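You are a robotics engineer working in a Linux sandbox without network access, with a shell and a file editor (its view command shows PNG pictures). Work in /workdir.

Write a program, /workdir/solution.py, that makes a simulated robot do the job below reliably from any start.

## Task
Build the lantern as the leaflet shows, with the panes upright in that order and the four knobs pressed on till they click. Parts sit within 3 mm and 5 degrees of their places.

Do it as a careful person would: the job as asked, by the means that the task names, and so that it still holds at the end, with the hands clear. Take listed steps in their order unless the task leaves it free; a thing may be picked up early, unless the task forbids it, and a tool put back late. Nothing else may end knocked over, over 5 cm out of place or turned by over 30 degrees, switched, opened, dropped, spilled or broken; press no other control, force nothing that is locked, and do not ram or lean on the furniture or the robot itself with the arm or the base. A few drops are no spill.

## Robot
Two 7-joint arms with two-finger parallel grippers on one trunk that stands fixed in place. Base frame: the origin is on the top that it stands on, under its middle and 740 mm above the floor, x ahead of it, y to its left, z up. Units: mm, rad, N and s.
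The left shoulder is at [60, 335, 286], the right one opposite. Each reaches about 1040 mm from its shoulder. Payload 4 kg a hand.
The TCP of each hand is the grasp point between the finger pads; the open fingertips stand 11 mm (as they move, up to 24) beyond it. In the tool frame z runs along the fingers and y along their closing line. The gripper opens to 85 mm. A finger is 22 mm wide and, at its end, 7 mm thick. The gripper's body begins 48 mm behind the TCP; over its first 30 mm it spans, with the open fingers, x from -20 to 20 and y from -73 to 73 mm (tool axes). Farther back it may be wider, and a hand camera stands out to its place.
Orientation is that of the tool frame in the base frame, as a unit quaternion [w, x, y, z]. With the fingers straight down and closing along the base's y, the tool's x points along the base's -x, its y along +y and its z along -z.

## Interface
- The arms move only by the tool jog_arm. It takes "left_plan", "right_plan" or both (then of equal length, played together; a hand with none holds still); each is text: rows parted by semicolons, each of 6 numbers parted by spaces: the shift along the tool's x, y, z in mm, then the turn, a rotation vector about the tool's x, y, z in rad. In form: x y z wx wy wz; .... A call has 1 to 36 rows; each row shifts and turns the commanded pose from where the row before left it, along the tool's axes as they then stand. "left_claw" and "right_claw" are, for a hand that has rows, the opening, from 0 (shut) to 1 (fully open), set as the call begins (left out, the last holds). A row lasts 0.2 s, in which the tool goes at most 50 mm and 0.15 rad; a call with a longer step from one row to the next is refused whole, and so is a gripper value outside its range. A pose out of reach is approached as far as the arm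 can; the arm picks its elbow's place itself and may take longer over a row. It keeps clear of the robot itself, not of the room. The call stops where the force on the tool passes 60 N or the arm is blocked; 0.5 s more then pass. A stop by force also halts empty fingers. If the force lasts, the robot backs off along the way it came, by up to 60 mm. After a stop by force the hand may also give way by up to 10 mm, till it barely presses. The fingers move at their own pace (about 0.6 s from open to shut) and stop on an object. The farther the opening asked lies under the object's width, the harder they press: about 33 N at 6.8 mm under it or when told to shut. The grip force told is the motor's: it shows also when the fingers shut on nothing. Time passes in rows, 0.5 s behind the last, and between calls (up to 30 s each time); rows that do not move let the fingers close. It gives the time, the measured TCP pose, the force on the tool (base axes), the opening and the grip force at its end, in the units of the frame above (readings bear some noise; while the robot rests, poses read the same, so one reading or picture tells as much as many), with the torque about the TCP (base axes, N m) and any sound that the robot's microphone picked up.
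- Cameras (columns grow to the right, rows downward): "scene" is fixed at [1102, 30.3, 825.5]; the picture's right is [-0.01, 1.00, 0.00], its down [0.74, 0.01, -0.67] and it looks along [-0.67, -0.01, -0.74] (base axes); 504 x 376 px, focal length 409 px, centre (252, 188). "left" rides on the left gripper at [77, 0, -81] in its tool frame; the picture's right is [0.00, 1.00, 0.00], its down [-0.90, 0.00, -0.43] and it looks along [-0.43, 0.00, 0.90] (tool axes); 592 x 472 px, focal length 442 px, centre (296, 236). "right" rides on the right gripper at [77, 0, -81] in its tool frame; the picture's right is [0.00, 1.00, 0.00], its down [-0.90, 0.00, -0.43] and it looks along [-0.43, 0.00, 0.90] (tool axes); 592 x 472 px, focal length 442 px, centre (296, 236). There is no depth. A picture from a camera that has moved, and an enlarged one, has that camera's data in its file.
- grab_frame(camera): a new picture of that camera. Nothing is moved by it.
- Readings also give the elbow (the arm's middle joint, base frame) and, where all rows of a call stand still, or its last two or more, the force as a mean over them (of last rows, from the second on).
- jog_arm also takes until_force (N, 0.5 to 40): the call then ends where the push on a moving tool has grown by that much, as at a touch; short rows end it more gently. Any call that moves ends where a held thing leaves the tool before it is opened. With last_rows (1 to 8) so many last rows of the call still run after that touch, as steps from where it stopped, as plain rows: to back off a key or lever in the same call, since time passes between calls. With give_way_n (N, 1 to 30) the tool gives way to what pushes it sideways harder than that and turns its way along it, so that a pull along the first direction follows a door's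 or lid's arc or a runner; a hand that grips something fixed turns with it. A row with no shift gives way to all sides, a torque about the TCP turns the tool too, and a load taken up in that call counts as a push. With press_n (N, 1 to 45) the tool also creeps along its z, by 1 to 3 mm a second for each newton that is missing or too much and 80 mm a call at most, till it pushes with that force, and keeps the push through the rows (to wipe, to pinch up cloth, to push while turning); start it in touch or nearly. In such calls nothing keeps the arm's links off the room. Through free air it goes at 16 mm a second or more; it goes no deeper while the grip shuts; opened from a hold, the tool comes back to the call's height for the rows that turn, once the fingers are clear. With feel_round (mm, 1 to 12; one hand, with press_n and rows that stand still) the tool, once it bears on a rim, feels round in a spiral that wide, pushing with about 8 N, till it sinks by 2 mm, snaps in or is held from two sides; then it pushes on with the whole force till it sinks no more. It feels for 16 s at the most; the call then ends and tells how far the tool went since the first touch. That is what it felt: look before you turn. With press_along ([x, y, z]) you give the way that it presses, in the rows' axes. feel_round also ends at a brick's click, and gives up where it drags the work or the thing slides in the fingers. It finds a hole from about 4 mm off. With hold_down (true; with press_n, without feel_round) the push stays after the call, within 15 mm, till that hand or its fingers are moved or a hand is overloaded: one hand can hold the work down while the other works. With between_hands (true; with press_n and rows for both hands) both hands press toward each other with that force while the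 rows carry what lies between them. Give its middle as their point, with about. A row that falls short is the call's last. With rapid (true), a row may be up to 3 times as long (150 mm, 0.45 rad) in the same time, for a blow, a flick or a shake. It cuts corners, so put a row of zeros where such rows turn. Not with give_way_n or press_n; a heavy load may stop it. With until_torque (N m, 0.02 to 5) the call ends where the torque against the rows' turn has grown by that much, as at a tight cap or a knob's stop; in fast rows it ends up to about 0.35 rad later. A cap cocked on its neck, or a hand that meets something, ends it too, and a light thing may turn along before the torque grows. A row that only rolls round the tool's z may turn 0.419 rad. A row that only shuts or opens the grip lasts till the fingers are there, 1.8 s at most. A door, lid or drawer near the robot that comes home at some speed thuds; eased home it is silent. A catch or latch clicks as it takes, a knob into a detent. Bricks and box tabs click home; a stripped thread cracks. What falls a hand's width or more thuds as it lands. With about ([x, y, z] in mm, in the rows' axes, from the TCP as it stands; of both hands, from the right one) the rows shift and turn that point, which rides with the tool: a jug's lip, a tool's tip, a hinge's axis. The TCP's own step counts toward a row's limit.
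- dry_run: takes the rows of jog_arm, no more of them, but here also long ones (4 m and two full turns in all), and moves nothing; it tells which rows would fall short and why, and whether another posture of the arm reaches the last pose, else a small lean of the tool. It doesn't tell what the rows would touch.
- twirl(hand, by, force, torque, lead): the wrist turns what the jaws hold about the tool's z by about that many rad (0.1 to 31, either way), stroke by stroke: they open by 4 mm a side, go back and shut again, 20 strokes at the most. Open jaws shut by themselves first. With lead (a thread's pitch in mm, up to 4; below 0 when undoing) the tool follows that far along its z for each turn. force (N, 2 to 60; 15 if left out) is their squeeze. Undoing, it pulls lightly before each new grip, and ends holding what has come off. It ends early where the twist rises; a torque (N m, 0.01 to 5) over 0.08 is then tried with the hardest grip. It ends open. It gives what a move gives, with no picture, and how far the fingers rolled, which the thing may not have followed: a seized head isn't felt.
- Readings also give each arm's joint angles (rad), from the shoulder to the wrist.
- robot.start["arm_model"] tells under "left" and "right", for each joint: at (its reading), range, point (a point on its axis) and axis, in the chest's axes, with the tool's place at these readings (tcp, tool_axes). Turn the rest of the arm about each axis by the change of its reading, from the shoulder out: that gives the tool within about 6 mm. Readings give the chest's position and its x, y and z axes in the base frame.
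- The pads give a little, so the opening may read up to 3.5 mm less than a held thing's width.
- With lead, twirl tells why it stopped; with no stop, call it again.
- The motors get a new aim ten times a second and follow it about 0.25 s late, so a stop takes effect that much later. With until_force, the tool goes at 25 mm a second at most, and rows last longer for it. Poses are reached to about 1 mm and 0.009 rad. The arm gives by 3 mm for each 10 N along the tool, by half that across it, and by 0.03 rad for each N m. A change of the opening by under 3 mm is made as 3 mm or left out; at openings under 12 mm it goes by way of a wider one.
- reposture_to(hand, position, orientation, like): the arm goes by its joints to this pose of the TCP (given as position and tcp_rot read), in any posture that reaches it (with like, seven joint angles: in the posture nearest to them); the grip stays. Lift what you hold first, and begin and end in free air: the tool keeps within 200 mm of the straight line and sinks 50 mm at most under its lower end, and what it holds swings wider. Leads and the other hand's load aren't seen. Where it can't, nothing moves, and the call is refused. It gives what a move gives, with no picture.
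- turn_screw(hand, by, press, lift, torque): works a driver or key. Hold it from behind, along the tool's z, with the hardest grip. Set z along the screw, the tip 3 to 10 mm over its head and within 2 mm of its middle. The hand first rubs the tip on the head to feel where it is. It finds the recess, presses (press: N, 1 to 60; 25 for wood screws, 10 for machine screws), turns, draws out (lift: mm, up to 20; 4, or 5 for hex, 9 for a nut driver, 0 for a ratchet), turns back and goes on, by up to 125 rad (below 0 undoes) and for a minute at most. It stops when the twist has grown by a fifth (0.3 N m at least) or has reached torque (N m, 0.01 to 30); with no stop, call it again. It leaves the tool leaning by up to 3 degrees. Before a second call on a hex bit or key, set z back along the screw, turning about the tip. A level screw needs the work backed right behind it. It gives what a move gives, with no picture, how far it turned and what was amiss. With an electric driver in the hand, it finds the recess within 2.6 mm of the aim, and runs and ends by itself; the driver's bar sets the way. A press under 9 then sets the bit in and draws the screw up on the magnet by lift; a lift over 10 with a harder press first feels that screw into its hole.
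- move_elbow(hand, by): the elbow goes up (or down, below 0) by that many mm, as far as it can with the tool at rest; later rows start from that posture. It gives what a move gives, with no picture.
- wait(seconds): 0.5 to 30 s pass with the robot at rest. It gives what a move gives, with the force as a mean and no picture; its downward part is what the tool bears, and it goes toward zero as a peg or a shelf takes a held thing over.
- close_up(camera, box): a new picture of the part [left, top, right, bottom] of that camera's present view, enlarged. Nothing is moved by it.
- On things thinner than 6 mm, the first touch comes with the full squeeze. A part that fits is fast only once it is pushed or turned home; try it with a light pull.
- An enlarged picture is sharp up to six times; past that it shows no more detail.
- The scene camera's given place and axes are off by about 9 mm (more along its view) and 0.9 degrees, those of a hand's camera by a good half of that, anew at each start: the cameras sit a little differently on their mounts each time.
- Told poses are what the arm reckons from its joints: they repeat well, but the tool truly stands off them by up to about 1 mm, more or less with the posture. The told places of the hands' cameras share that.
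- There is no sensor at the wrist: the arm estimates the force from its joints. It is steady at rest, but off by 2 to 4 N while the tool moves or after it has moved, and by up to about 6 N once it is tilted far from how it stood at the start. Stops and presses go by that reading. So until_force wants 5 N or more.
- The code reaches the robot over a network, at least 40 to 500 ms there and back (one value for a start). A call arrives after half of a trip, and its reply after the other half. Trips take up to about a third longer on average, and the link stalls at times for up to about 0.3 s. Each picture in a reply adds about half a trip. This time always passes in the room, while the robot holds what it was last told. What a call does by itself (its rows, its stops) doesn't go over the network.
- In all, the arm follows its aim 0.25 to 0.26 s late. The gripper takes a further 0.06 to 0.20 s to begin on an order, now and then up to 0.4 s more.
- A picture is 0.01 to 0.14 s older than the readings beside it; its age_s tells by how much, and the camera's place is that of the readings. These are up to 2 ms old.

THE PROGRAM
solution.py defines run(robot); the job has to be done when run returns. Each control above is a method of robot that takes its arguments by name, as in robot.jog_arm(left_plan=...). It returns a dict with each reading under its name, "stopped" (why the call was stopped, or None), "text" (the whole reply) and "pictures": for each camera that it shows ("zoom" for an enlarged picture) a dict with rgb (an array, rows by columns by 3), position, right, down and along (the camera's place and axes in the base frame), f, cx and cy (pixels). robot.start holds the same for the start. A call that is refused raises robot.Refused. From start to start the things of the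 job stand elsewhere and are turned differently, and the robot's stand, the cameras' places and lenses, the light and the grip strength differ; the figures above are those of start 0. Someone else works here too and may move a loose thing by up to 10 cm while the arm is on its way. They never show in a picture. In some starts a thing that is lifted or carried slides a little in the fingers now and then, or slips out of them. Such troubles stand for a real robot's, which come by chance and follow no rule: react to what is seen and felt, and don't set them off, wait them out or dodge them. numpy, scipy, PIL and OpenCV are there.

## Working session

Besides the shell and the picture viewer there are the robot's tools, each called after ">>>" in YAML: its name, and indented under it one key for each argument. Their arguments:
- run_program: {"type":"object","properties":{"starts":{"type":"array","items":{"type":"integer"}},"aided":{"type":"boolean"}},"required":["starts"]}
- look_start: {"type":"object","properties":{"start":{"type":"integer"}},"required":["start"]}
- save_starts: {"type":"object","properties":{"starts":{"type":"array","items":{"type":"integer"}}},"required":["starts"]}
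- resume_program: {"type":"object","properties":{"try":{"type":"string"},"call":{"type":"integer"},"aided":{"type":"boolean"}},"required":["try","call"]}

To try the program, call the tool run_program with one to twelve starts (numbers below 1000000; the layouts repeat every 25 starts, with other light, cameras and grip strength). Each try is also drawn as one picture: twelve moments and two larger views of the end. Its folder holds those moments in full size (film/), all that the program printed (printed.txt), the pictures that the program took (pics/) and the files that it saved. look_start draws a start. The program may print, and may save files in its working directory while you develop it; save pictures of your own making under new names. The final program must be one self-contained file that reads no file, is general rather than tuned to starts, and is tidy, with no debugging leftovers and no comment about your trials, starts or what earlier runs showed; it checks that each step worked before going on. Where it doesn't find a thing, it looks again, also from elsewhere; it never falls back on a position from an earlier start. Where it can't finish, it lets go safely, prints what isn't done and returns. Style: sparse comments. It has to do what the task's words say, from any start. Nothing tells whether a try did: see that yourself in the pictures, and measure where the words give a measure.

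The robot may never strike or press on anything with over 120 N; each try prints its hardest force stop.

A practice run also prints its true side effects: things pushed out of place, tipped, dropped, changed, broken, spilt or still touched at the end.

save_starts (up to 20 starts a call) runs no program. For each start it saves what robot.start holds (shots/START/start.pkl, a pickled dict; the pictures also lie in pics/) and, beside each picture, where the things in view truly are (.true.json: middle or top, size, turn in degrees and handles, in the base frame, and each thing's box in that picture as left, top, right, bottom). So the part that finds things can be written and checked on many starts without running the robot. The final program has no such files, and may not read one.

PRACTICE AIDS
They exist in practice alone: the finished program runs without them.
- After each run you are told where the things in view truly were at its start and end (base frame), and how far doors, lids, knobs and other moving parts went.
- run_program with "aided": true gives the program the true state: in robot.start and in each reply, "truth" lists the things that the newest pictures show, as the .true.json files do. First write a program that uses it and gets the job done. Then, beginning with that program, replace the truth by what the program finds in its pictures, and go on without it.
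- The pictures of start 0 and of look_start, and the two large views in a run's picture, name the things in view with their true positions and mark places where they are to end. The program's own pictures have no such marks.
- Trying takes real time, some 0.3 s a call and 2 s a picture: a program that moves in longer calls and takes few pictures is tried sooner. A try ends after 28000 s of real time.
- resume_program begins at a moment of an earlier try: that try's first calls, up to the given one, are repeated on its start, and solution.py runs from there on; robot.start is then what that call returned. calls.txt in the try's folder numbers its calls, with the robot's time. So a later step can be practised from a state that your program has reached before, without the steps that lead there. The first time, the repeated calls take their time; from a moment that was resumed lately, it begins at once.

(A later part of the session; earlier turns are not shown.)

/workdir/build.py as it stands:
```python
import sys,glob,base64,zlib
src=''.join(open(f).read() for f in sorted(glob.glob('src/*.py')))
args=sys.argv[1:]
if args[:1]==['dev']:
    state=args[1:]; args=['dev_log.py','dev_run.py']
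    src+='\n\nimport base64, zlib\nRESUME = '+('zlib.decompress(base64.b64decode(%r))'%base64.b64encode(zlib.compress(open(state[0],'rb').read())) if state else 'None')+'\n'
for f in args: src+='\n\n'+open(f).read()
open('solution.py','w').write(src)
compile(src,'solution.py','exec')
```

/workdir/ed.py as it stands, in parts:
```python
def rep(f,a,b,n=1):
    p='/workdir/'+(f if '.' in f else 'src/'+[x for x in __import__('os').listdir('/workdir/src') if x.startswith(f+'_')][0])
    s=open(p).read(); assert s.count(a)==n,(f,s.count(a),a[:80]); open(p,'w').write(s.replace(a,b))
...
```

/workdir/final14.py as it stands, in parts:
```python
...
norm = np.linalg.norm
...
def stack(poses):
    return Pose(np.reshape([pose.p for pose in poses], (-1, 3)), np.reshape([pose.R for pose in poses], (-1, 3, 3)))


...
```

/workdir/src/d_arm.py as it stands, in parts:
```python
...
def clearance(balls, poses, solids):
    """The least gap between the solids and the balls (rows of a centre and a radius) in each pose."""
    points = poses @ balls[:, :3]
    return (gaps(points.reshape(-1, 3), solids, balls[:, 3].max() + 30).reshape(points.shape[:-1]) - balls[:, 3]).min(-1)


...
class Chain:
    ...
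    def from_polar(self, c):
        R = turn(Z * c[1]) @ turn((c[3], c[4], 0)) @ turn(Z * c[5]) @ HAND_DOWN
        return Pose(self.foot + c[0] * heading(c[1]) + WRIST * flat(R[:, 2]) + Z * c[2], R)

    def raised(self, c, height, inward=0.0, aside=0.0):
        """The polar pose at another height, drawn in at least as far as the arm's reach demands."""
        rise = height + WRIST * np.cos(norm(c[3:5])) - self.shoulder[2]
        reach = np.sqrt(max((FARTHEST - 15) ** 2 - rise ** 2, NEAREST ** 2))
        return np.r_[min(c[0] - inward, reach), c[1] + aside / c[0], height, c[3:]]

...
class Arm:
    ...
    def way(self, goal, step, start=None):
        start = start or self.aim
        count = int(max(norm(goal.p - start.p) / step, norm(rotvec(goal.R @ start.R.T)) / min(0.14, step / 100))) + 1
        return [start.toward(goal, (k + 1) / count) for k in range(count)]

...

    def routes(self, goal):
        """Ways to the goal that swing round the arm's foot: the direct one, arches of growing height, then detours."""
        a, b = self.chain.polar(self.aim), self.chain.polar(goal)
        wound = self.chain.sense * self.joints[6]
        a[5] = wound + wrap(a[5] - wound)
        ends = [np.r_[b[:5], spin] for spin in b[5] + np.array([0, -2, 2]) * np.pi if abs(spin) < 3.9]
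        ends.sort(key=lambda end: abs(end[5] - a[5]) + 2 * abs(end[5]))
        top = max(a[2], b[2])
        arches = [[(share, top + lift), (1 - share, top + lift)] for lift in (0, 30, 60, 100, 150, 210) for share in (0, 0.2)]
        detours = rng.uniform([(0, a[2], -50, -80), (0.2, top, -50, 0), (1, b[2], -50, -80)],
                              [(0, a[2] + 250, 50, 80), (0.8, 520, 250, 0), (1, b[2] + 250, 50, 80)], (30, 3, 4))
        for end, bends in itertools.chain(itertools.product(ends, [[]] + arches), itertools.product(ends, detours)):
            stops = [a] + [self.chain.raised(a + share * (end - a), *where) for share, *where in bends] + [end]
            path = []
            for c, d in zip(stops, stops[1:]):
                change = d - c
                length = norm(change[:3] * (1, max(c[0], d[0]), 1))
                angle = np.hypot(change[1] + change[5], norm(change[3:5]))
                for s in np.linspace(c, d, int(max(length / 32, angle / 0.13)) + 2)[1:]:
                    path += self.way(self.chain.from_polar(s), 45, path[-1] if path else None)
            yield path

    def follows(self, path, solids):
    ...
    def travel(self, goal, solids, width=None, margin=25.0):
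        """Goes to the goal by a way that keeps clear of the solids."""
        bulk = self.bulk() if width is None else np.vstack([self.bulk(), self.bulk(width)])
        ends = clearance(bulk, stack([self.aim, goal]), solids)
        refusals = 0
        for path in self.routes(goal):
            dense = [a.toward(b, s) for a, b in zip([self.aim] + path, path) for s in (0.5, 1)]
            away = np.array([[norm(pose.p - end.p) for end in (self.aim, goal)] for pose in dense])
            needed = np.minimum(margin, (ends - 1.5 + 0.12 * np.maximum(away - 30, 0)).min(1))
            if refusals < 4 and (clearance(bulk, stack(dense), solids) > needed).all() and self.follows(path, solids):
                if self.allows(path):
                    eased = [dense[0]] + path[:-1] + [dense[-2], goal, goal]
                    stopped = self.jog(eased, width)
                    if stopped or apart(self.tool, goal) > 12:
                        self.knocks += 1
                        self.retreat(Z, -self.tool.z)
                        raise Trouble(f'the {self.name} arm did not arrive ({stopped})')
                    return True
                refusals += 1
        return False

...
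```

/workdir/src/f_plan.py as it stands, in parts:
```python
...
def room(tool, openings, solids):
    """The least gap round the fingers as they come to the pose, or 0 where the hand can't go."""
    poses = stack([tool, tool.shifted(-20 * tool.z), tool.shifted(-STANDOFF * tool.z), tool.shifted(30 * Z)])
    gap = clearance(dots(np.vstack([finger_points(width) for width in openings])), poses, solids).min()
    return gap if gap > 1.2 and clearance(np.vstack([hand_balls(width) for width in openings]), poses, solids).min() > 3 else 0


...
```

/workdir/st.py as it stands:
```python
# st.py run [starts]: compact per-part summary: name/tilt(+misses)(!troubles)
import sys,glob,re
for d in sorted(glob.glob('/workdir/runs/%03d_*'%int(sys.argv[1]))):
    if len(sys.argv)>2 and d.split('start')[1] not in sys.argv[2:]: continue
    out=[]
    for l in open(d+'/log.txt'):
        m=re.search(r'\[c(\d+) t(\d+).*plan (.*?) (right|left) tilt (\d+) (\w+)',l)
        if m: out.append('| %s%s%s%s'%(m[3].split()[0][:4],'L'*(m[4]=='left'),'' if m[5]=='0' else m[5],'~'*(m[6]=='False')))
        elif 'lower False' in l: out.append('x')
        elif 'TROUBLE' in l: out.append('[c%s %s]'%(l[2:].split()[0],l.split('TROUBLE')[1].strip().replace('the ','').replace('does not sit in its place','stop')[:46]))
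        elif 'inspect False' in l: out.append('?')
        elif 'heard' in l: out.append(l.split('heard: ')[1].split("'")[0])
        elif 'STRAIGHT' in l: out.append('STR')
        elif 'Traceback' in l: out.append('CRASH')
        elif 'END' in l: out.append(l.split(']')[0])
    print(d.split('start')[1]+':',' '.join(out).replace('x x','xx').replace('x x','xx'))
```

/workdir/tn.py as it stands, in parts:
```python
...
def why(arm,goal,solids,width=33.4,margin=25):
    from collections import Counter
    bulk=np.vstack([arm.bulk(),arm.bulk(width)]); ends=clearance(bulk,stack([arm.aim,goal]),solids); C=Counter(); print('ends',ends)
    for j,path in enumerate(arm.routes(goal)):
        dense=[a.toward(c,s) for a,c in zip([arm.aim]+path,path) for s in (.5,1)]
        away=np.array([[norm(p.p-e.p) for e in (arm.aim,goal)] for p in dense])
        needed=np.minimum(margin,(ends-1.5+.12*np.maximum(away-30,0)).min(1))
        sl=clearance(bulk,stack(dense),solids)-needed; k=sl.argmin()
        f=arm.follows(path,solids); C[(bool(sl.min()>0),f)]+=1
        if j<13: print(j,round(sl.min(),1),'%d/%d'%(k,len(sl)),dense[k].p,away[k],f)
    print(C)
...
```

```bash
cd /workdir; cat ed.py; python3 - <<'E'
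from ed import *
rep('d','''    def routes(self, goal):
        """Ways to the goal that swing round the arm's foot: the direct one, arches of growing height, then detours."""
''','''    def way_out(self, c, bulk, solids):
        """Polar poses that lead up from this one, each a step aside to where there is most room."""
        stops = [c]
        while stops[-1][2] < 300:
            steps = [self.chain.raised(stops[-1], stops[-1][2] + 30, *by) for by in itertools.product((0, -25, 25), repeat=2)]
            rooms = clearance(bulk, stack([self.chain.from_polar(step) for step in steps]), solids)
            stops.append(steps[np.argmax(np.minimum(rooms, 35))])
        return stops

    def routes(self, goal, bulk, solids):
        """Polar ways to the goal: the direct one, arches of growing height, winding ones, then detours."""
''')
rep('d','''        for end, bends in itertools.chain(itertools.product(ends, [[]] + arches), itertools.product(ends, detours)):
            stops = [a] + [self.chain.raised(a + share * (end - a), *where) for share, *where in bends] + [end]
            path = []
            for c, d in zip(stops, stops[1:]):
                change = d - c
                length = norm(change[:3] * (1, max(c[0], d[0]), 1))
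                angle = np.hypot(change[1] + change[5], norm(change[3:5]))
                for s in np.linspace(c, d, int(max(length / 32, angle / 0.13)) + 2)[1:]:
                    path += self.way(self.chain.from_polar(s), 45, path[-1] if path else None)
            yield path
''','''        yield from itertools.starmap(bent, itertools.product(ends, [[]] + arches))
        yield from (self.way_out(a, bulk, solids) + self.way_out(end, bulk, solids)[::-1] for end in ends)
        yield from itertools.starmap(bent, itertools.product(ends, detours))

    def path(self, stops):
        """The rows that swing the tool round the arm's foot through these polar poses."""
        path = []
        for c, d in zip(stops, stops[1:]):
            change = d - c
            length = norm(change[:3] * (1, max(c[0], d[0]), 1))
            angle = np.hypot(change[1] + change[5], norm(change[3:5]))
            for s in np.linspace(c, d, int(max(length / 32, angle / 0.13)) + 2)[1:]:
                path += self.way(self.chain.from_polar(s), 45, path[-1] if path else None)
        return path
''')
rep('d','''then detours."""
        a, b =''','''then detours."""
        def bent(end, bends):
            return [a] + [self.chain.raised(a + share * (end - a), *where) for share, *where in bends] + [end]

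        a, b =''')
rep('d','for path in self.routes(goal):','for path in map(self.path, self.routes(goal, bulk, solids)):')
rep('d','self.knocks += 1','self.knocks += bool(stopped)')
E
sed -i 's/enumerate(arm.routes(goal))/enumerate(map(arm.path,arm.routes(goal,bulk,solids)))/; s/if j<13: print/if j in (13,26,27) or sl.min()>0: print/' tn.py; python3 tn.py
```

```text
def rep(f,a,b,n=1):
    p='/workdir/'+(f if '.' in f else 'src/'+[x for x in __import__('os').listdir('/workdir/src') if x.startswith(f+'_')][0])
    s=open(p).read(); assert s.count(a)==n,(f,s.count(a),a[:80]); open(p,'w').write(s.replace(a,b))
def repdef(f,name,b):
    """replace a def (method or function) by name"""
    import re
    p='/workdir/src/'+[x for x in __import__('os').listdir('/workdir/src') if x.startswith(f+'_')][0]
    L=open(p).read().split('\n'); ks=[k for k,l in enumerate(L) if re.match(r'\s*def %s\('%name,l) and len(l)-len(l.lstrip())<=4]; assert len(ks)==1,(name,ks)
    k=ks[0]; ind=len(L[k])-len(L[k].lstrip()); e=k+1
    while e<len(L) and (not L[e].strip() or len(L[e])-len(L[e].lstrip())>ind): e+=1
    while not L[e-1].strip(): e-=1
    if b: L[k:e]=b.strip('\n').split('\n')
    else: del L[k:e+(1 if ind else 2)]
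    open(p,'w').write('\n'.join(L))
['leaflet c[446.9  12.  132.8] yaw-1.8 lean62.0', 'knob c[197.   21.3  11.2] yaw-0.0 lean0.0', 'knob c[ 128.1 -294.    11.3] yaw-80.5 lean140.0', 'knob c[ 215.6 -208.5   27.3] yaw-108.7 lean140.0', 'knob c[ 291.2 -274.5   25.2] yaw95.8 lean84.5']
right [607.18, 1.21, 67.41, -0.01, 0.65, 0.01]
ends [373.21  14.95]
13 -8.0 77/98 [195.88 131.8  277.41] [735.51 221.89] False
26 -60.8 70/88 [306.77  45.25 169.56] [651.24 141.05] False
27 -62.9 65/84 [270.29  31.43 154.52] [653.67 109.69] True
Counter({(False, False): 42, (False, True): 2})
right [610.6, 1.22, 117.2, 0.01, 0.35, 1.72]
ends [373.21  34.02]
13 9.0 93/94 [230.55 144.83 117.2 ] [779.09   0.  ] False
26 -33.0 75/86 [242.58 103.45 236.83] [702.1  127.16] False
27 -40.4 82/92 [268.81  86.09 183.26] [693.25  96.33] False
Counter({(False, False): 37, (False, True): 6, (True, False): 1})
left [241.37, -1.2, 76.33, 0.04, -0.26, -2.99]
ends [373.21  16.16]
13 -69.9 45/54 [267.11  59.82 124.28] [589.61  95.79] True
26 1.5 95/96 [187.86  35.42  76.33] [660.89   0.  ] False
27 1.5 75/76 [187.86  35.42  76.33] [660.89   0.  ] False
Counter({(False, False): 49, (False, True): 37, (True, False): 2})
left [282.26, -0.27, 61.61, -0.76, 0.2, -1.83]
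ends [373.21  -1.28]
13 1.5 63/64 [221.77  65.4   61.61] [632.32   0.  ] False
26 -34.7 61/72 [208.96  41.83 194.9 ] [597.27 135.97] False
27 -35.1 70/82 [207.94  30.23 140.16] [628.11  87.17] False
31 1.5 67/68 [221.77  65.4   61.61] [632.32   0.  ] False
Counter({(False, True): 23, (False, False): 19, (True, False): 2})
```

```bash
cd /workdir; cp src_bak16/d_arm.py src/d_arm.py; python3 - <<'E'
from ed import *
rep('d','self.knocks += 1','self.knocks += bool(stopped)')
E
diff -r src src_bak16; cp -r src src_bak17; python3 build.py dev; grep -c POCKET solution.py
```

```text
diff -r src/d_arm.py src_bak16/d_arm.py
347c347
<                         self.knocks += bool(stopped)
---
>                         self.knocks += 1
0
```

>>> run_program:
  starts: [230,231,232,233,234,235,236,237,238,239,240,241]

```text
start 230: the program ran to its end; ended at 873 s after 593 calls; force stops 0; side effects: none; picture: runs/049_start230/film.png
truly, at the start (base frame, mm): lantern base middle [444.0, 59.0, 10.0], turned 16.0 degrees; battery tealight middle [346.0, -123.0, 34.0], turned -55.0 degrees; lantern post middle [146.0, -107.0, 69.0], turned 50.0 degrees; lantern post middle [180.0, -67.0, 69.0], turned 50.0 degrees; lantern post middle [214.0, -28.0, 69.0], turned 50.0 degrees; lantern post middle [247.0, 12.0, 69.0], turned 50.0 degrees; blossom pane middle [524.0, 190.0, 59.0], turned 46.0 degrees; sun pane middle [608.0, 110.0, 59.0], turned 46.0 degrees; leaf pane middle [482.0, 230.0, 59.0], turned 46.0 degrees; snowflake pane middle [566.0, 150.0, 59.0], turned 46.0 degrees; lantern frame middle [708.0, 264.0, 14.0], turned 153.0 degrees; lantern knob middle [271.0, -305.0, 11.0], turned -109.0 degrees; lantern knob middle [206.0, -198.0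, 27.0], turned 134.0 degrees; lantern knob middle [207.0, -106.0, 27.0], turned -73.0 degrees; lantern knob middle [286.0, -205.0, 27.0], turned 158.0 degrees; lantern leaflet middle [249.0, 253.0, 133.0], turned 45.0 degrees
truly, at the end (base frame, mm): lantern base middle [444.0, 59.0, 10.0], turned 16.0 degrees; lantern post middle [473.0, 111.0, 73.0], turned -164.0 degrees; lantern post middle [392.0, 88.0, 73.0], turned -74.0 degrees; lantern post middle [496.0, 31.0, 73.0], turned 106.0 degrees; lantern post middle [415.0, 8.0, 73.0], turned 16.0 degrees; blossom pane middle [455.0, 19.0, 70.0], turned 16.0 degrees; sun pane middle [485.0, 71.0, 70.0], turned 106.0 degrees; leaf pane middle [433.0, 100.0, 70.0], turned 16.0 degrees; snowflake pane middle [403.0, 48.0, 70.0], turned -74.0 degrees; lantern frame middle [444.0, 59.0, 125.0], turned 106.0 degrees; lantern knob middle [392.0, 88.0, 141.0], turned -63.0 degrees; lantern knob middle [496.0, 31.0, 141.0], turned 120.0 degrees; lantern knob middle [473.0, 111.0, 141.0], turned -68.0 degrees; lantern knob middle [415.0, 8.0, 141.0], turned 175.0 degrees
The lantern is built.

start 231: the program ran to its end; ended at 1018 s after 592 calls; force stops 0; side effects: none; picture: runs/049_start231/film.png
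truly, at the start (base frame, mm): lantern base middle [439.0, 55.0, 10.0], turned 22.0 degrees; battery tealight middle [362.0, -160.0, 34.0], turned -72.0 degrees; lantern post middle [146.0, -115.0, 69.0], turned 45.0 degrees; lantern post middle [183.0, -79.0, 69.0], turned 45.0 degrees; lantern post middle [220.0, -42.0, 69.0], turned 45.0 degrees; lantern post middle [257.0, -5.0, 69.0], turned 45.0 degrees; blossom pane middle [569.0, 221.0, 59.0], turned 42.0 degrees; sun pane middle [646.0, 135.0, 59.0], turned 42.0 degrees; leaf pane middle [530.0, 264.0, 59.0], turned 42.0 degrees; snowflake pane middle [607.0, 178.0, 59.0], turned 42.0 degrees; lantern frame middle [758.0, 343.0, 11.0], turned -45.0 degrees; lantern knob middle [326.0, -285.0, 9.0], turned 47.0 degrees; lantern knob middle [196.0, -155.0, 27.0], turned 134.0 degrees; lantern knob middle [79.0, -123.0, 11.0], turned 48.0 degrees; lantern knob middle [216.0, -93.0, 27.0], turned 137.0 degrees; lantern pane board middle [643.0, 250.0, 13.0], turned 42.0 degrees
truly, at the end (base frame, mm): lantern base middle [439.0, 56.0, 10.0], turned 22.0 degrees; lantern post middle [462.0, 110.0, 73.0], turned -158.0 degrees; lantern post middle [384.0, 79.0, 73.0], turned -67.0 degrees; lantern post middle [494.0, 33.0, 73.0], turned 111.0 degrees; lantern post middle [416.0, 1.0, 73.0], turned 22.0 degrees; blossom pane middle [455.0, 17.0, 70.0], turned 22.0 degrees; sun pane middle [478.0, 72.0, 70.0], turned 112.0 degrees; leaf pane middle [423.0, 95.0, 70.0], turned 22.0 degrees; snowflake pane middle [401.0, 40.0, 70.0], turned 112.0 degrees; lantern frame middle [439.0, 55.0, 125.0], turned -158.0 degrees; lantern knob middle [463.0, 111.0, 141.0], turned 26.0 degrees; lantern knob middle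 [416.0, 1.0, 141.0], turned 123.0 degrees; lantern knob middle [494.0, 33.0, 141.0], turned 38.0 degrees; lantern knob middle [384.0, 79.0, 141.0], turned 130.0 degrees
The lantern is built.

start 232: the program ran to its end; ended at 1137 s after 591 calls; force stops 0; side effects: none; picture: runs/049_start232/film.png
truly, at the start (base frame, mm): lantern base middle [433.0, 69.0, 10.0], turned 61.0 degrees; battery tealight middle [350.0, -143.0, 34.0], turned 38.0 degrees; lantern post middle [142.0, -106.0, 69.0], turned 43.0 degrees; lantern post middle [180.0, -71.0, 69.0], turned 43.0 degrees; lantern post middle [218.0, -36.0, 69.0], turned 43.0 degrees; lantern post middle [256.0, 0.0, 69.0], turned 43.0 degrees; blossom pane middle [535.0, 197.0, 59.0], turned 45.0 degrees; sun pane middle [617.0, 116.0, 59.0], turned 45.0 degrees; leaf pane middle [493.0, 238.0, 59.0], turned 45.0 degrees; snowflake pane middle [576.0, 157.0, 59.0], turned 45.0 degrees; lantern frame middle [703.0, 267.0, 14.0], turned 121.0 degrees; lantern knob middle [198.0, -149.0, 27.0], turned -158.0 degrees; lantern knob middle [111.0, -141.0, 11.0], turned 92.0 degrees; lantern knob middle [236.0, -83.0, 27.0], turned 180.0 degrees; lantern knob middle [308.0, -255.0, 11.0], turned -53.0 degrees; lantern leaflet middle [267.0, 269.0, 133.0], turned 50.0 degrees
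truly, at the end (base frame, mm): lantern base middle [433.0, 69.0, 10.0], turned 61.0 degrees; lantern post middle [417.0, 126.0, 73.0], turned -119.0 degrees; lantern post middle [490.0, 86.0, 73.0], turned 151.0 degrees; lantern post middle [376.0, 52.0, 73.0], turned -29.0 degrees; lantern post middle [450.0, 12.0, 73.0], turned 61.0 degrees; blossom pane middle [397.0, 89.0, 70.0], turned 61.0 degrees; sun pane middle [413.0, 32.0, 70.0], turned -29.0 degrees; leaf pane middle [470.0, 49.0, 70.0], turned -119.0 degrees; snowflake pane middle [453.0, 106.0, 70.0], turned 151.0 degrees; lantern frame middle [434.0, 69.0, 125.0], turned 61.0 degrees; lantern knob middle [417.0, 126.0, 141.0], turned -132.0 degrees; lantern knob middle [490.0, 86.0, 141.0], turned 33.0 degrees; lantern knob middle [450.0, 12.0, 141.0], turned 170.0 degrees; lantern knob middle [376.0, 52.0, 141.0], turned 20.0 degrees
The lantern is built.

start 233: the program ran to its end; ended at 948 s after 581 calls; force stops 0; side effects: none; picture: runs/049_start233/film.png
truly, at the start (base frame, mm): lantern base middle [411.0, 3.0, 10.0], turned 43.0 degrees; battery tealight middle [328.0, -154.0, 34.0], turned -16.0 degrees; lantern post middle [146.0, -186.0, 69.0], turned 45.0 degrees; lantern post middle [183.0, -149.0, 69.0], turned 45.0 degrees; lantern post middle [220.0, -112.0, 69.0], turned 45.0 degrees; lantern post middle [257.0, -76.0, 69.0], turned 45.0 degrees; blossom pane middle [543.0, 138.0, 59.0], turned 41.0 degrees; sun pane middle [618.0, 50.0, 59.0], turned 41.0 degrees; leaf pane middle [505.0, 182.0, 59.0], turned 41.0 degrees; snowflake pane middle [581.0, 94.0, 59.0], turned 41.0 degrees; lantern frame middle [660.0, 234.0, 14.0], turned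 140.0 degrees; lantern knob middle [356.0, -267.0, 11.0], turned 169.0 degrees; lantern knob middle [281.0, -207.0, 27.0], turned 26.0 degrees; lantern knob middle [323.0, -230.0, 27.0], turned -135.0 degrees; lantern leaflet middle [296.0, 210.0, 133.0], turned 45.0 degrees; lantern post board middle [255.0, -184.0, 8.0], turned 45.0 degrees
truly, at the end (base frame, mm): lantern base middle [412.0, 3.0, 10.0], turned 45.0 degrees; lantern post middle [413.0, 63.0, 73.0], turned -135.0 degrees; lantern post middle [353.0, 3.0, 73.0], turned -45.0 degrees; lantern post middle [472.0, 3.0, 73.0], turned 135.0 degrees; lantern post middle [412.0, -57.0, 73.0], turned 45.0 degrees; blossom pane middle [383.0, 33.0, 70.0], turned 45.0 degrees; sun pane middle [382.0, -27.0, 70.0], turned -45.0 degrees; leaf pane middle [442.0, -27.0, 70.0], turned 45.0 degrees; snowflake pane middle [442.0, 33.0, 70.0], turned -45.0 degrees; lantern frame middle [412.0, 3.0, 125.0], turned 135.0 degrees; lantern knob middle [412.0, -57.0, 141.0], turned -116.0 degrees; lantern knob middle [472.0, 3.0, 141.0], turned 27.0 degrees; lantern knob middle [413.0, 63.0, 141.0], turned -110.0 degrees; lantern knob middle [353.0, 3.0, 141.0], turned -116.0 degrees
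The lantern is built.

start 234: the program ran to its end; ended at 896 s after 583 calls; force stops 0; side effects: none; picture: runs/049_start234/film.png
truly, at the start (base frame, mm): lantern base middle [478.0, -180.0, 10.0], turned -20.0 degrees; battery tealight middle [429.0, -263.0, 13.0], turned -45.0 degrees; lantern post middle [172.0, -135.0, 69.0], turned 0.0 degrees; lantern post middle [224.0, -135.0, 69.0], turned 0.0 degrees; lantern post middle [276.0, -135.0, 69.0], turned 0.0 degrees; lantern post middle [328.0, -135.0, 69.0], turned 0.0 degrees; blossom pane middle [691.0, -177.0, 59.0], turned -16.0 degrees; sun pane middle [658.0, -288.0, 59.0], turned -16.0 degrees; leaf pane middle [707.0, -121.0, 59.0], turned -16.0 degrees; snowflake pane middle [675.0, -233.0, 59.0], turned -16.0 degrees; lantern frame middle [848.0, -269.0, 14.0], turned -95.0 degrees; lantern knob middle [126.0, -148.0, 11.0], turned 55.0 degrees; lantern knob middle [198.0, -263.0, 27.0], turned 68.0 degrees; lantern knob middle [214.0, -201.0, 27.0], turned 43.0 degrees; lantern knob middle [265.0, -199.0, 27.0], turned -103.0 degrees; lantern leaflet middle [477.0, 54.0, 133.0], turned 1.0 degrees
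truly, at the end (base frame, mm): lantern base middle [478.0, -181.0, 10.0], turned -19.0 degrees; lantern post middle [532.0, -155.0, 73.0], turned 161.0 degrees; lantern post middle [452.0, -127.0, 73.0], turned -110.0 degrees; lantern post middle [504.0, -234.0, 73.0], turned 71.0 degrees; lantern post middle [425.0, -206.0, 73.0], turned -19.0 degrees; blossom pane middle [465.0, -220.0, 70.0], turned -19.0 degrees; sun pane middle [518.0, -195.0, 70.0], turned 71.0 degrees; leaf pane middle [492.0, -141.0, 70.0], turned -19.0 degrees; snowflake pane middle [438.0, -167.0, 70.0], turned 70.0 degrees; lantern frame middle [478.0, -181.0, 125.0], turned -109.0 degrees; lantern knob middle [425.0, -206.0, 141.0], turned 55.0 degrees; lantern knob middle [452.0, -127.0, 141.0], turned 68.0 degrees; lantern knob middle [504.0, -234.0, 141.0], turned 19.0 degrees; lantern knob middle [532.0, -155.0, 141.0], turned -111.0 degrees
The lantern is built.

start 235: the program ran to its end; ended at 876 s after 532 calls; force stops 0; side effects: none; picture: runs/049_start235/film.png
truly, at the start (base frame, mm): lantern base middle [514.0, -168.0, 10.0], turned 24.0 degrees; battery tealight middle [358.0, -348.0, 24.0], turned -175.0 degrees; lantern post middle [222.0, -135.0, 69.0], turned 0.0 degrees; lantern post middle [274.0, -135.0, 69.0], turned 0.0 degrees; lantern post middle [326.0, -135.0, 69.0], turned 0.0 degrees; lantern post middle [378.0, -135.0, 69.0], turned 0.0 degrees; blossom pane middle [724.0, -183.0, 59.0], turned 8.0 degrees; sun pane middle [739.0, -298.0, 59.0], turned 8.0 degrees; leaf pane middle [716.0, -125.0, 59.0], turned 8.0 degrees; snowflake pane middle [731.0, -240.0, 59.0], turned 8.0 degrees; lantern frame middle [902.0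, -171.0, 14.0], turned -9.0 degrees; lantern knob middle [197.0, -306.0, 27.0], turned 36.0 degrees; lantern knob middle [266.0, -349.0, 11.0], turned 6.0 degrees; lantern knob middle [241.0, -218.0, 27.0], turned 110.0 degrees; lantern leaflet middle [550.0, 50.0, 133.0], turned 0.0 degrees; lantern post board middle [300.0, -210.0, 8.0], turned 0.0 degrees
truly, at the end (base frame, mm): lantern base middle [513.0, -168.0, 10.0], turned 24.0 degrees; lantern post middle [534.0, -112.0, 73.0], turned -156.0 degrees; lantern post middle [568.0, -189.0, 73.0], turned 113.0 degrees; lantern post middle [458.0, -146.0, 73.0], turned -66.0 degrees; lantern post middle [491.0, -223.0, 73.0], turned 24.0 degrees; blossom pane middle [496.0, -129.0, 70.0], turned 24.0 degrees; sun pane middle [475.0, -185.0, 70.0], turned -67.0 degrees; leaf pane middle [530.0, -206.0, 70.0], turned 24.0 degrees; snowflake pane middle [551.0, -151.0, 70.0], turned -66.0 degrees; lantern frame middle [513.0, -168.0, 125.0], turned 24.0 degrees; lantern knob middle [568.0, -189.0, 141.0], turned 100.0 degrees; lantern knob middle [458.0, -146.0, 141.0], turned 99.0 degrees; lantern knob middle [491.0, -223.0, 141.0], turned 173.0 degrees; lantern knob middle [534.0, -112.0, 141.0], turned 103.0 degrees
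The lantern is built.

start 236: the program ran to its end; ended at 955 s after 629 calls; force stops 0; side effects: none; picture: runs/049_start236/film.png
truly, at the start (base frame, mm): lantern base middle [513.0, -196.0, 10.0], turned 2.0 degrees; battery tealight middle [322.0, -243.0, 34.0], turned -82.0 degrees; lantern post middle [172.0, -135.0, 69.0], turned 0.0 degrees; lantern post middle [224.0, -135.0, 69.0], turned 0.0 degrees; lantern post middle [276.0, -135.0, 69.0], turned 0.0 degrees; lantern post middle [328.0, -135.0, 69.0], turned 0.0 degrees; blossom pane middle [692.0, -180.0, 59.0], turned -3.0 degrees; sun pane middle [686.0, -296.0, 59.0], turned -3.0 degrees; leaf pane middle [695.0, -122.0, 59.0], turned -3.0 degrees; snowflake pane middle [689.0, -238.0, 59.0], turned -3.0 degrees; lantern frame middle [837.0, -309.0, 14.0], turned 50.0 degrees; lantern knob middle [149.0, -66.0, 11.0], turned -19.0 degrees; lantern knob middle [151.0, -198.0, 27.0], turned -74.0 degrees; lantern knob middle [146.0, -297.0, 27.0], turned -115.0 degrees; lantern leaflet middle [518.0, 53.0, 133.0], turned 4.0 degrees; lantern post board middle [250.0, -210.0, 8.0], turned 0.0 degrees
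truly, at the end (base frame, mm): lantern base middle [513.0, -196.0, 10.0], turned 2.0 degrees; battery tealight middle [512.0, -197.0, 33.0], turned -157.0 degrees; lantern post middle [553.0, -153.0, 73.0], turned -178.0 degrees; lantern post middle [470.0, -156.0, 73.0], turned -88.0 degrees; lantern post middle [557.0, -237.0, 73.0], turned 92.0 degrees; lantern post middle [473.0, -240.0, 73.0], turned 2.0 degrees; blossom pane middle [515.0, -238.0, 70.0], turned -178.0 degrees; sun pane middle [555.0, -195.0, 70.0], turned 92.0 degrees; leaf pane middle [511.0, -155.0, 70.0], turned 2.0 degrees; snowflake pane middle [471.0, -198.0, 70.0], turned 92.0 degrees; lantern frame middle [513.0, -196.0, 125.0], turned 2.0 degrees; lantern knob middle [470.0, -156.0, 141.0], turned -67.0 degrees; lantern knob middle [557.0, -237.0, 141.0], turned -101.0 degrees; lantern knob middle [473.0, -240.0, 141.0], turned -174.0 degrees; lantern knob middle [553.0, -153.0, 141.0], turned 175.0 degrees
The lantern is built.

start 237: the program ran to its end; ended at 1130 s after 562 calls; force stops 0; side effects: none; picture: runs/049_start237/film.png
truly, at the start (base frame, mm): lantern base middle [462.0, -153.0, 10.0], turned -14.0 degrees; battery tealight middle [376.0, -268.0, 25.0], turned -165.0 degrees; lantern post middle [172.0, -135.0, 69.0], turned 0.0 degrees; lantern post middle [224.0, -135.0, 69.0], turned 0.0 degrees; lantern post middle [276.0, -135.0, 69.0], turned 0.0 degrees; lantern post middle [328.0, -135.0, 69.0], turned 0.0 degrees; blossom pane middle [700.0, -188.0, 59.0], turned 3.0 degrees; sun pane middle [707.0, -303.0, 59.0], turned 3.0 degrees; leaf pane middle [696.0, -130.0, 59.0], turned 3.0 degrees; snowflake pane middle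 [703.0, -246.0, 59.0], turned 3.0 degrees; lantern frame middle [849.0, -150.0, 14.0], turned -38.0 degrees; lantern knob middle [274.0, -276.0, 27.0], turned -75.0 degrees; lantern knob middle [217.0, -209.0, 27.0], turned 137.0 degrees; lantern knob middle [178.0, -47.0, 11.0], turned -109.0 degrees; lantern leaflet middle [445.0, 41.0, 133.0], turned -3.0 degrees; lantern post board middle [250.0, -210.0, 8.0], turned 0.0 degrees
truly, at the end (base frame, mm): lantern base middle [462.0, -153.0, 10.0], turned -15.0 degrees; lantern post middle [513.0, -122.0, 73.0], turned 166.0 degrees; lantern post middle [432.0, -101.0, 73.0], turned -104.0 degrees; lantern post middle [492.0, -204.0, 73.0], turned 75.0 degrees; lantern post middle [411.0, -183.0, 73.0], turned -14.0 degrees; blossom pane middle [452.0, -193.0, 70.0], turned -14.0 degrees; sun pane middle [503.0, -163.0, 70.0], turned 75.0 degrees; leaf pane middle [473.0, -111.0, 70.0], turned -15.0 degrees; snowflake pane middle [421.0, -142.0, 70.0], turned 75.0 degrees; lantern frame middle [462.0, -153.0, 125.0], turned -104.0 degrees; lantern knob middle [513.0, -122.0, 141.0], turned -69.0 degrees; lantern knob middle [411.0, -183.0, 141.0], turned 121.0 degrees; lantern knob middle [432.0, -101.0, 141.0], turned 166.0 degrees; lantern knob middle [492.0, -204.0, 141.0], turned -177.0 degrees
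The lantern is built.

start 238: the program ran to its end; ended at 983 s after 574 calls; force stops 0; side effects: none; picture: runs/049_start238/film.png
truly, at the start (base frame, mm): lantern base middle [391.0, 61.0, 10.0], turned 17.0 degrees; battery tealight middle [293.0, -106.0, 34.0], turned 26.0 degrees; lantern post middle [146.0, -115.0, 69.0], turned 45.0 degrees; lantern post middle [183.0, -79.0, 69.0], turned 45.0 degrees; lantern post middle [220.0, -42.0, 69.0], turned 45.0 degrees; lantern post middle [257.0, -5.0, 69.0], turned 45.0 degrees; blossom pane middle [556.0, 203.0, 59.0], turned 34.0 degrees; sun pane middle [621.0, 107.0, 59.0], turned 34.0 degrees; leaf pane middle [524.0, 251.0, 59.0], turned 34.0 degrees; snowflake pane middle [589.0, 155.0, 59.0], turned 34.0 degrees; lantern frame middle [713.0, 312.0, 14.0], turned 6.0 degrees; lantern knob middle [288.0, -233.0, 27.0], turned 27.0 degrees; lantern knob middle [179.0, -272.0, 9.0], turned 159.0 degrees; lantern knob middle [372.0, -201.0, 11.0], turned -175.0 degrees; lantern knob middle [339.0, -221.0, 11.0], turned -43.0 degrees; lantern pane board middle [634.0, 222.0, 13.0], turned 34.0 degrees
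truly, at the end (base frame, mm): lantern base middle [391.0, 61.0, 10.0], turned 18.0 degrees; lantern post middle [419.0, 113.0, 73.0], turned -162.0 degrees; lantern post middle [339.0, 88.0, 73.0], turned -72.0 degrees; lantern post middle [444.0, 33.0, 73.0], turned 108.0 degrees; lantern post middle [364.0, 8.0, 73.0], turned 18.0 degrees; blossom pane middle [404.0, 20.0, 70.0], turned 18.0 degrees; sun pane middle [431.0, 74.0, 70.0], turned 108.0 degrees; leaf pane middle [379.0, 101.0, 70.0], turned 18.0 degrees; snowflake pane middle [351.0, 48.0, 70.0], turned 108.0 degrees; lantern frame middle [392.0, 60.0, 125.0], turned -73.0 degrees; lantern knob middle [444.0, 33.0, 141.0], turned 54.0 degrees; lantern knob middle [364.0, 8.0, 141.0], turned 35.0 degrees; lantern knob middle [338.0, 88.0, 141.0], turned -104.0 degrees; lantern knob middle [419.0, 113.0, 141.0], turned 49.0 degrees
The lantern is built.

start 239: the program ran to its end; ended at 1047 s after 565 calls; force stops 0; side effects: none; picture: runs/049_start239/film.png
truly, at the start (base frame, mm): lantern base middle [476.0, 80.0, 10.0], turned 75.0 degrees; battery tealight middle [324.0, -93.0, 34.0], turned 22.0 degrees; lantern post middle [146.0, -115.0, 69.0], turned 45.0 degrees; lantern post middle [183.0, -79.0, 69.0], turned 45.0 degrees; lantern post middle [220.0, -42.0, 69.0], turned 45.0 degrees; lantern post middle [257.0, -5.0, 69.0], turned 45.0 degrees; blossom pane middle [569.0, 210.0, 59.0], turned 53.0 degrees; sun pane middle [662.0, 141.0, 59.0], turned 53.0 degrees; leaf pane middle [523.0, 245.0, 59.0], turned 53.0 degrees; snowflake pane middle [616.0, 175.0, 59.0], turned 53.0 degrees; lantern frame middle [768.0, 255.0, 14.0], turned -31.0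 degrees; lantern knob middle [220.0, -169.0, 27.0], turned -91.0 degrees; lantern knob middle [267.0, -302.0, 11.0], turned -110.0 degrees; lantern knob middle [169.0, -149.0, 27.0], turned -143.0 degrees; lantern pane board middle [636.0, 254.0, 13.0], turned 53.0 degrees; lantern leaflet middle [242.0, 239.0, 133.0], turned 44.0 degrees
truly, at the end (base frame, mm): lantern base middle [477.0, 79.0, 10.0], turned 74.0 degrees; lantern post middle [448.0, 131.0, 73.0], turned -105.0 degrees; lantern post middle [529.0, 108.0, 73.0], turned 164.0 degrees; lantern post middle [426.0, 50.0, 73.0], turned -16.0 degrees; lantern post middle [506.0, 27.0, 73.0], turned 74.0 degrees; blossom pane middle [437.0, 91.0, 70.0], turned 74.0 degrees; sun pane middle [466.0, 39.0, 70.0], turned -15.0 degrees; leaf pane middle [518.0, 68.0, 70.0], turned 74.0 degrees; snowflake pane middle [489.0, 120.0, 70.0], turned -16.0 degrees; lantern frame middle [478.0, 79.0, 125.0], turned -106.0 degrees; lantern knob middle [506.0, 27.0, 141.0], turned -127.0 degrees; lantern knob middle [529.0, 108.0, 141.0], turned -25.0 degrees; lantern knob middle [426.0, 50.0, 141.0], turned -48.0 degrees; lantern knob middle [448.0, 131.0, 141.0], turned -101.0 degrees
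The lantern is built.

start 240: the program ran to its end; ended at 885 s after 577 calls; force stops 0; side effects: none; picture: runs/049_start240/film.png
truly, at the start (base frame, mm): lantern base middle [415.0, 83.0, 10.0], turned 52.0 degrees; battery tealight middle [282.0, -57.0, 34.0], turned -70.0 degrees; lantern post middle [146.0, -115.0, 69.0], turned 45.0 degrees; lantern post middle [183.0, -78.0, 69.0], turned 45.0 degrees; lantern post middle [220.0, -42.0, 69.0], turned 45.0 degrees; lantern post middle [257.0, -5.0, 69.0], turned 45.0 degrees; blossom pane middle [532.0, 201.0, 59.0], turned 50.0 degrees; sun pane middle [621.0, 126.0, 59.0], turned 50.0 degrees; leaf pane middle [488.0, 238.0, 59.0], turned 50.0 degrees; snowflake pane middle [577.0, 163.0, 59.0], turned 50.0 degrees; lantern frame middle [632.0, 288.0, 14.0], turned -104.0 degrees; lantern knob middle [367.0, -199.0, 11.0], turned 2.0 degrees; lantern knob middle [311.0, -225.0, 27.0], turned -47.0 degrees; lantern knob middle [204.0, -123.0, 27.0], turned 122.0 degrees; lantern leaflet middle [254.0, 242.0, 133.0], turned 44.0 degrees; lantern post board middle [255.0, -113.0, 8.0], turned 45.0 degrees
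truly, at the end (base frame, mm): lantern base middle [414.0, 83.0, 10.0], turned 52.0 degrees; lantern post middle [408.0, 142.0, 73.0], turned -128.0 degrees; lantern post middle [474.0, 90.0, 73.0], turned 141.0 degrees; lantern post middle [356.0, 75.0, 73.0], turned -38.0 degrees; lantern post middle [422.0, 24.0, 73.0], turned 52.0 degrees; blossom pane middle [381.0, 109.0, 70.0], turned 52.0 degrees; sun pane middle [389.0, 50.0, 70.0], turned -38.0 degrees; leaf pane middle [447.0, 57.0, 70.0], turned 52.0 degrees; snowflake pane middle [441.0, 116.0, 70.0], turned -38.0 degrees; lantern frame middle [415.0, 82.0, 125.0], turned -128.0 degrees; lantern knob middle [356.0, 75.0, 141.0], turned 84.0 degrees; lantern knob middle [422.0, 24.0, 141.0], turned -30.0 degrees; lantern knob middle [474.0, 90.0, 141.0], turned 112.0 degrees; lantern knob middle [408.0, 142.0, 141.0], turned 11.0 degrees
The lantern is built.

start 241: the program ran to its end; ended at 884 s after 594 calls; force stops 0; side effects: none; picture: runs/049_start241/film.png
truly, at the start (base frame, mm): lantern base middle [527.0, -220.0, 10.0], turned -36.0 degrees; battery tealight middle [346.0, -265.0, 34.0], turned -157.0 degrees; lantern post middle [172.0, -135.0, 69.0], turned 0.0 degrees; lantern post middle [224.0, -135.0, 69.0], turned 0.0 degrees; lantern post middle [276.0, -135.0, 69.0], turned 0.0 degrees; lantern post middle [328.0, -135.0, 69.0], turned 0.0 degrees; blossom pane middle [692.0, -189.0, 59.0], turned -4.0 degrees; sun pane middle [684.0, -305.0, 59.0], turned -4.0 degrees; leaf pane middle [697.0, -131.0, 59.0], turned -4.0 degrees; snowflake pane middle [688.0, -247.0, 59.0], turned -4.0 degrees; lantern frame middle [860.0, -183.0, 14.0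], turned -107.0 degrees; lantern knob middle [218.0, -309.0, 27.0], turned 17.0 degrees; lantern knob middle [128.0, -158.0, 9.0], turned 67.0 degrees; lantern knob middle [256.0, -168.0, 27.0], turned -179.0 degrees; lantern knob middle [214.0, -359.0, 11.0], turned -35.0 degrees; lantern leaflet middle [475.0, 33.0, 133.0], turned -1.0 degrees
truly, at the end (base frame, mm): lantern base middle [527.0, -221.0, 10.0], turned -36.0 degrees; battery tealight middle [528.0, -222.0, 33.0], turned -154.0 degrees; lantern post middle [586.0, -212.0, 73.0], turned 144.0 degrees; lantern post middle [469.0, -230.0, 73.0], turned -36.0 degrees; lantern post middle [537.0, -280.0, 73.0], turned 54.0 degrees; lantern post middle [518.0, -163.0, 73.0], turned -126.0 degrees; blossom pane middle [493.0, -196.0, 70.0], turned 54.0 degrees; sun pane middle [503.0, -255.0, 70.0], turned -36.0 degrees; leaf pane middle [562.0, -246.0, 70.0], turned 54.0 degrees; lantern frame middle [528.0, -221.0, 125.0], turned -126.0 degrees; lantern knob middle [537.0, -280.0, 141.0], turned 11.0 degrees; lantern knob middle [586.0, -212.0, 141.0], turned -135.0 degrees; lantern knob middle [469.0, -230.0, 141.0], turned 155.0 degrees; lantern knob middle [518.0, -163.0, 141.0], turned 19.0 degrees
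The lantern is built.
```

```bash
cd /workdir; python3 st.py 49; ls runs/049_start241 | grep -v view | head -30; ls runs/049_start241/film
```

```text
230: | teal | post | post | post | post7 | blos7 | sun7 | leaf7 | snow7 [c329 snowflake pane has shifted in fingers] | framL | knob8 [c409 knob is no longer where it was seen] ? | knob8 snap | knob8 snap | knob15 snap | knob15 snap [c593 t873 v190
231: | teal | post | post | post | post7 STR | blos15 | sun15 | leaf15 | snow15 | framL7 | knob snap | knob82 [c463 knob stop] | knob45 snap | knob15 snap | knob15 snap [c590 right arm did not arrive (None)] [c592 t1018 v179
232: | teal | post | post | post | post8 | blos7 | sun7 | leaf7 [c300 leaf pane has shifted in fingers] | snow7 [c337 snowflake pane has shifted in fingers] | framL [c389 frame slipped out of fingers] | framL | knob snap | knob8 snap | knob15 snap | knob23 snap [c591 t1137 v185
233: | teal | post | post | post8 | post23 | blos | sun7 | leaf7 | snow | framL | knob snap | knob82 [c455 knob stop] | knob38 snap | knob snap | knob8 snap [c581 t948 v181
234: | teal135 [c71 tealight stop] | teal90 [c98 tealight stop] | teal | post | post | post | post8 | blos | sun | leaf7 | snow | fram22 | knob8 snap | knob15 snap | knob23 snap | knob23 snap [c583 t896 v180
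235: STR | teal7 | post | post STR | post | post | blos7 | sun7 | leaf7 | snow7 | fram30 | knob snap | knob15 snap | knob23 snap | knob30 snap [c532 t876 v166
236: | teal8 [c56 tealight is no longer where it was seen] ? | teal | post | post | post8 | post8 | blos [c284 blossom pane slipped out of fingers] | blos | sun | leaf x | snow | fram15 [c429 frame slipped out of fingers] | fram15 | knob30 snap | knob8 snap | knob23 snap | knob38 snap [c629 t955 v203
237: | teal7 | post | post | post | post8 [c209 post has shifted in fingers] | blos | sun | leaf | snow | fram22 | knob snap | knob15 snap | knob15 [c459 knob is no longer where it was seen] ? | knob8 snap | knob38 snap [c562 t1130 v178
238: | teal | post | post | post | post8 [c225 post stop] | blos15 | sun7 x | leaf15 | snow7 | framL | knob38 snap | knob snap | knob snap | knob8 snap [c574 t983 v181
239: | teal | post | post | post STR | post8 | blos15 | sun22 | leaf15 | snow15 | framL | knob15 snap | knob15 snap | knob15 snap | knob15 snap [c565 t1047 v176
240: | teal | post | post | post | post8 | blos7 | sun15 | leaf7 | snow7 | framL | knob8 [c395 knob is no longer where it was seen] ? | knob8 snap | knob snap | knob8 snap | knob8 snap [c577 t885 v179
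241: | teal | post [c101 post slipped out of fingers] | post45 STR | post | post | post8 | blos | sun | leaf | snow | fram22 [c389 frame has shifted in fingers] | knob8 snap | knob97 [c471 knob stop] | knob38 snap | knob23 snap | knob23 snap [c594 t884 v185
calls.txt
film
film.png
log.txt
pics
printed.txt
solution.py
state0047.pkl
state0081.pkl
state0141.pkl
state0176.pkl
state0219.pkl
state0252.pkl
state0285.pkl
state0313.pkl
state0341.pkl
state0369.pkl
state0402.pkl
state0436.pkl
state0502.pkl
state0543.pkl
state0583.pkl
00_0s.png
01_38s.png
02_65s.png
03_107s.png
04_156s.png
05_200s.png
06_281s.png
07_354s.png
08_493s.png
09_687s.png
10_767s.png
11_884s.png
```

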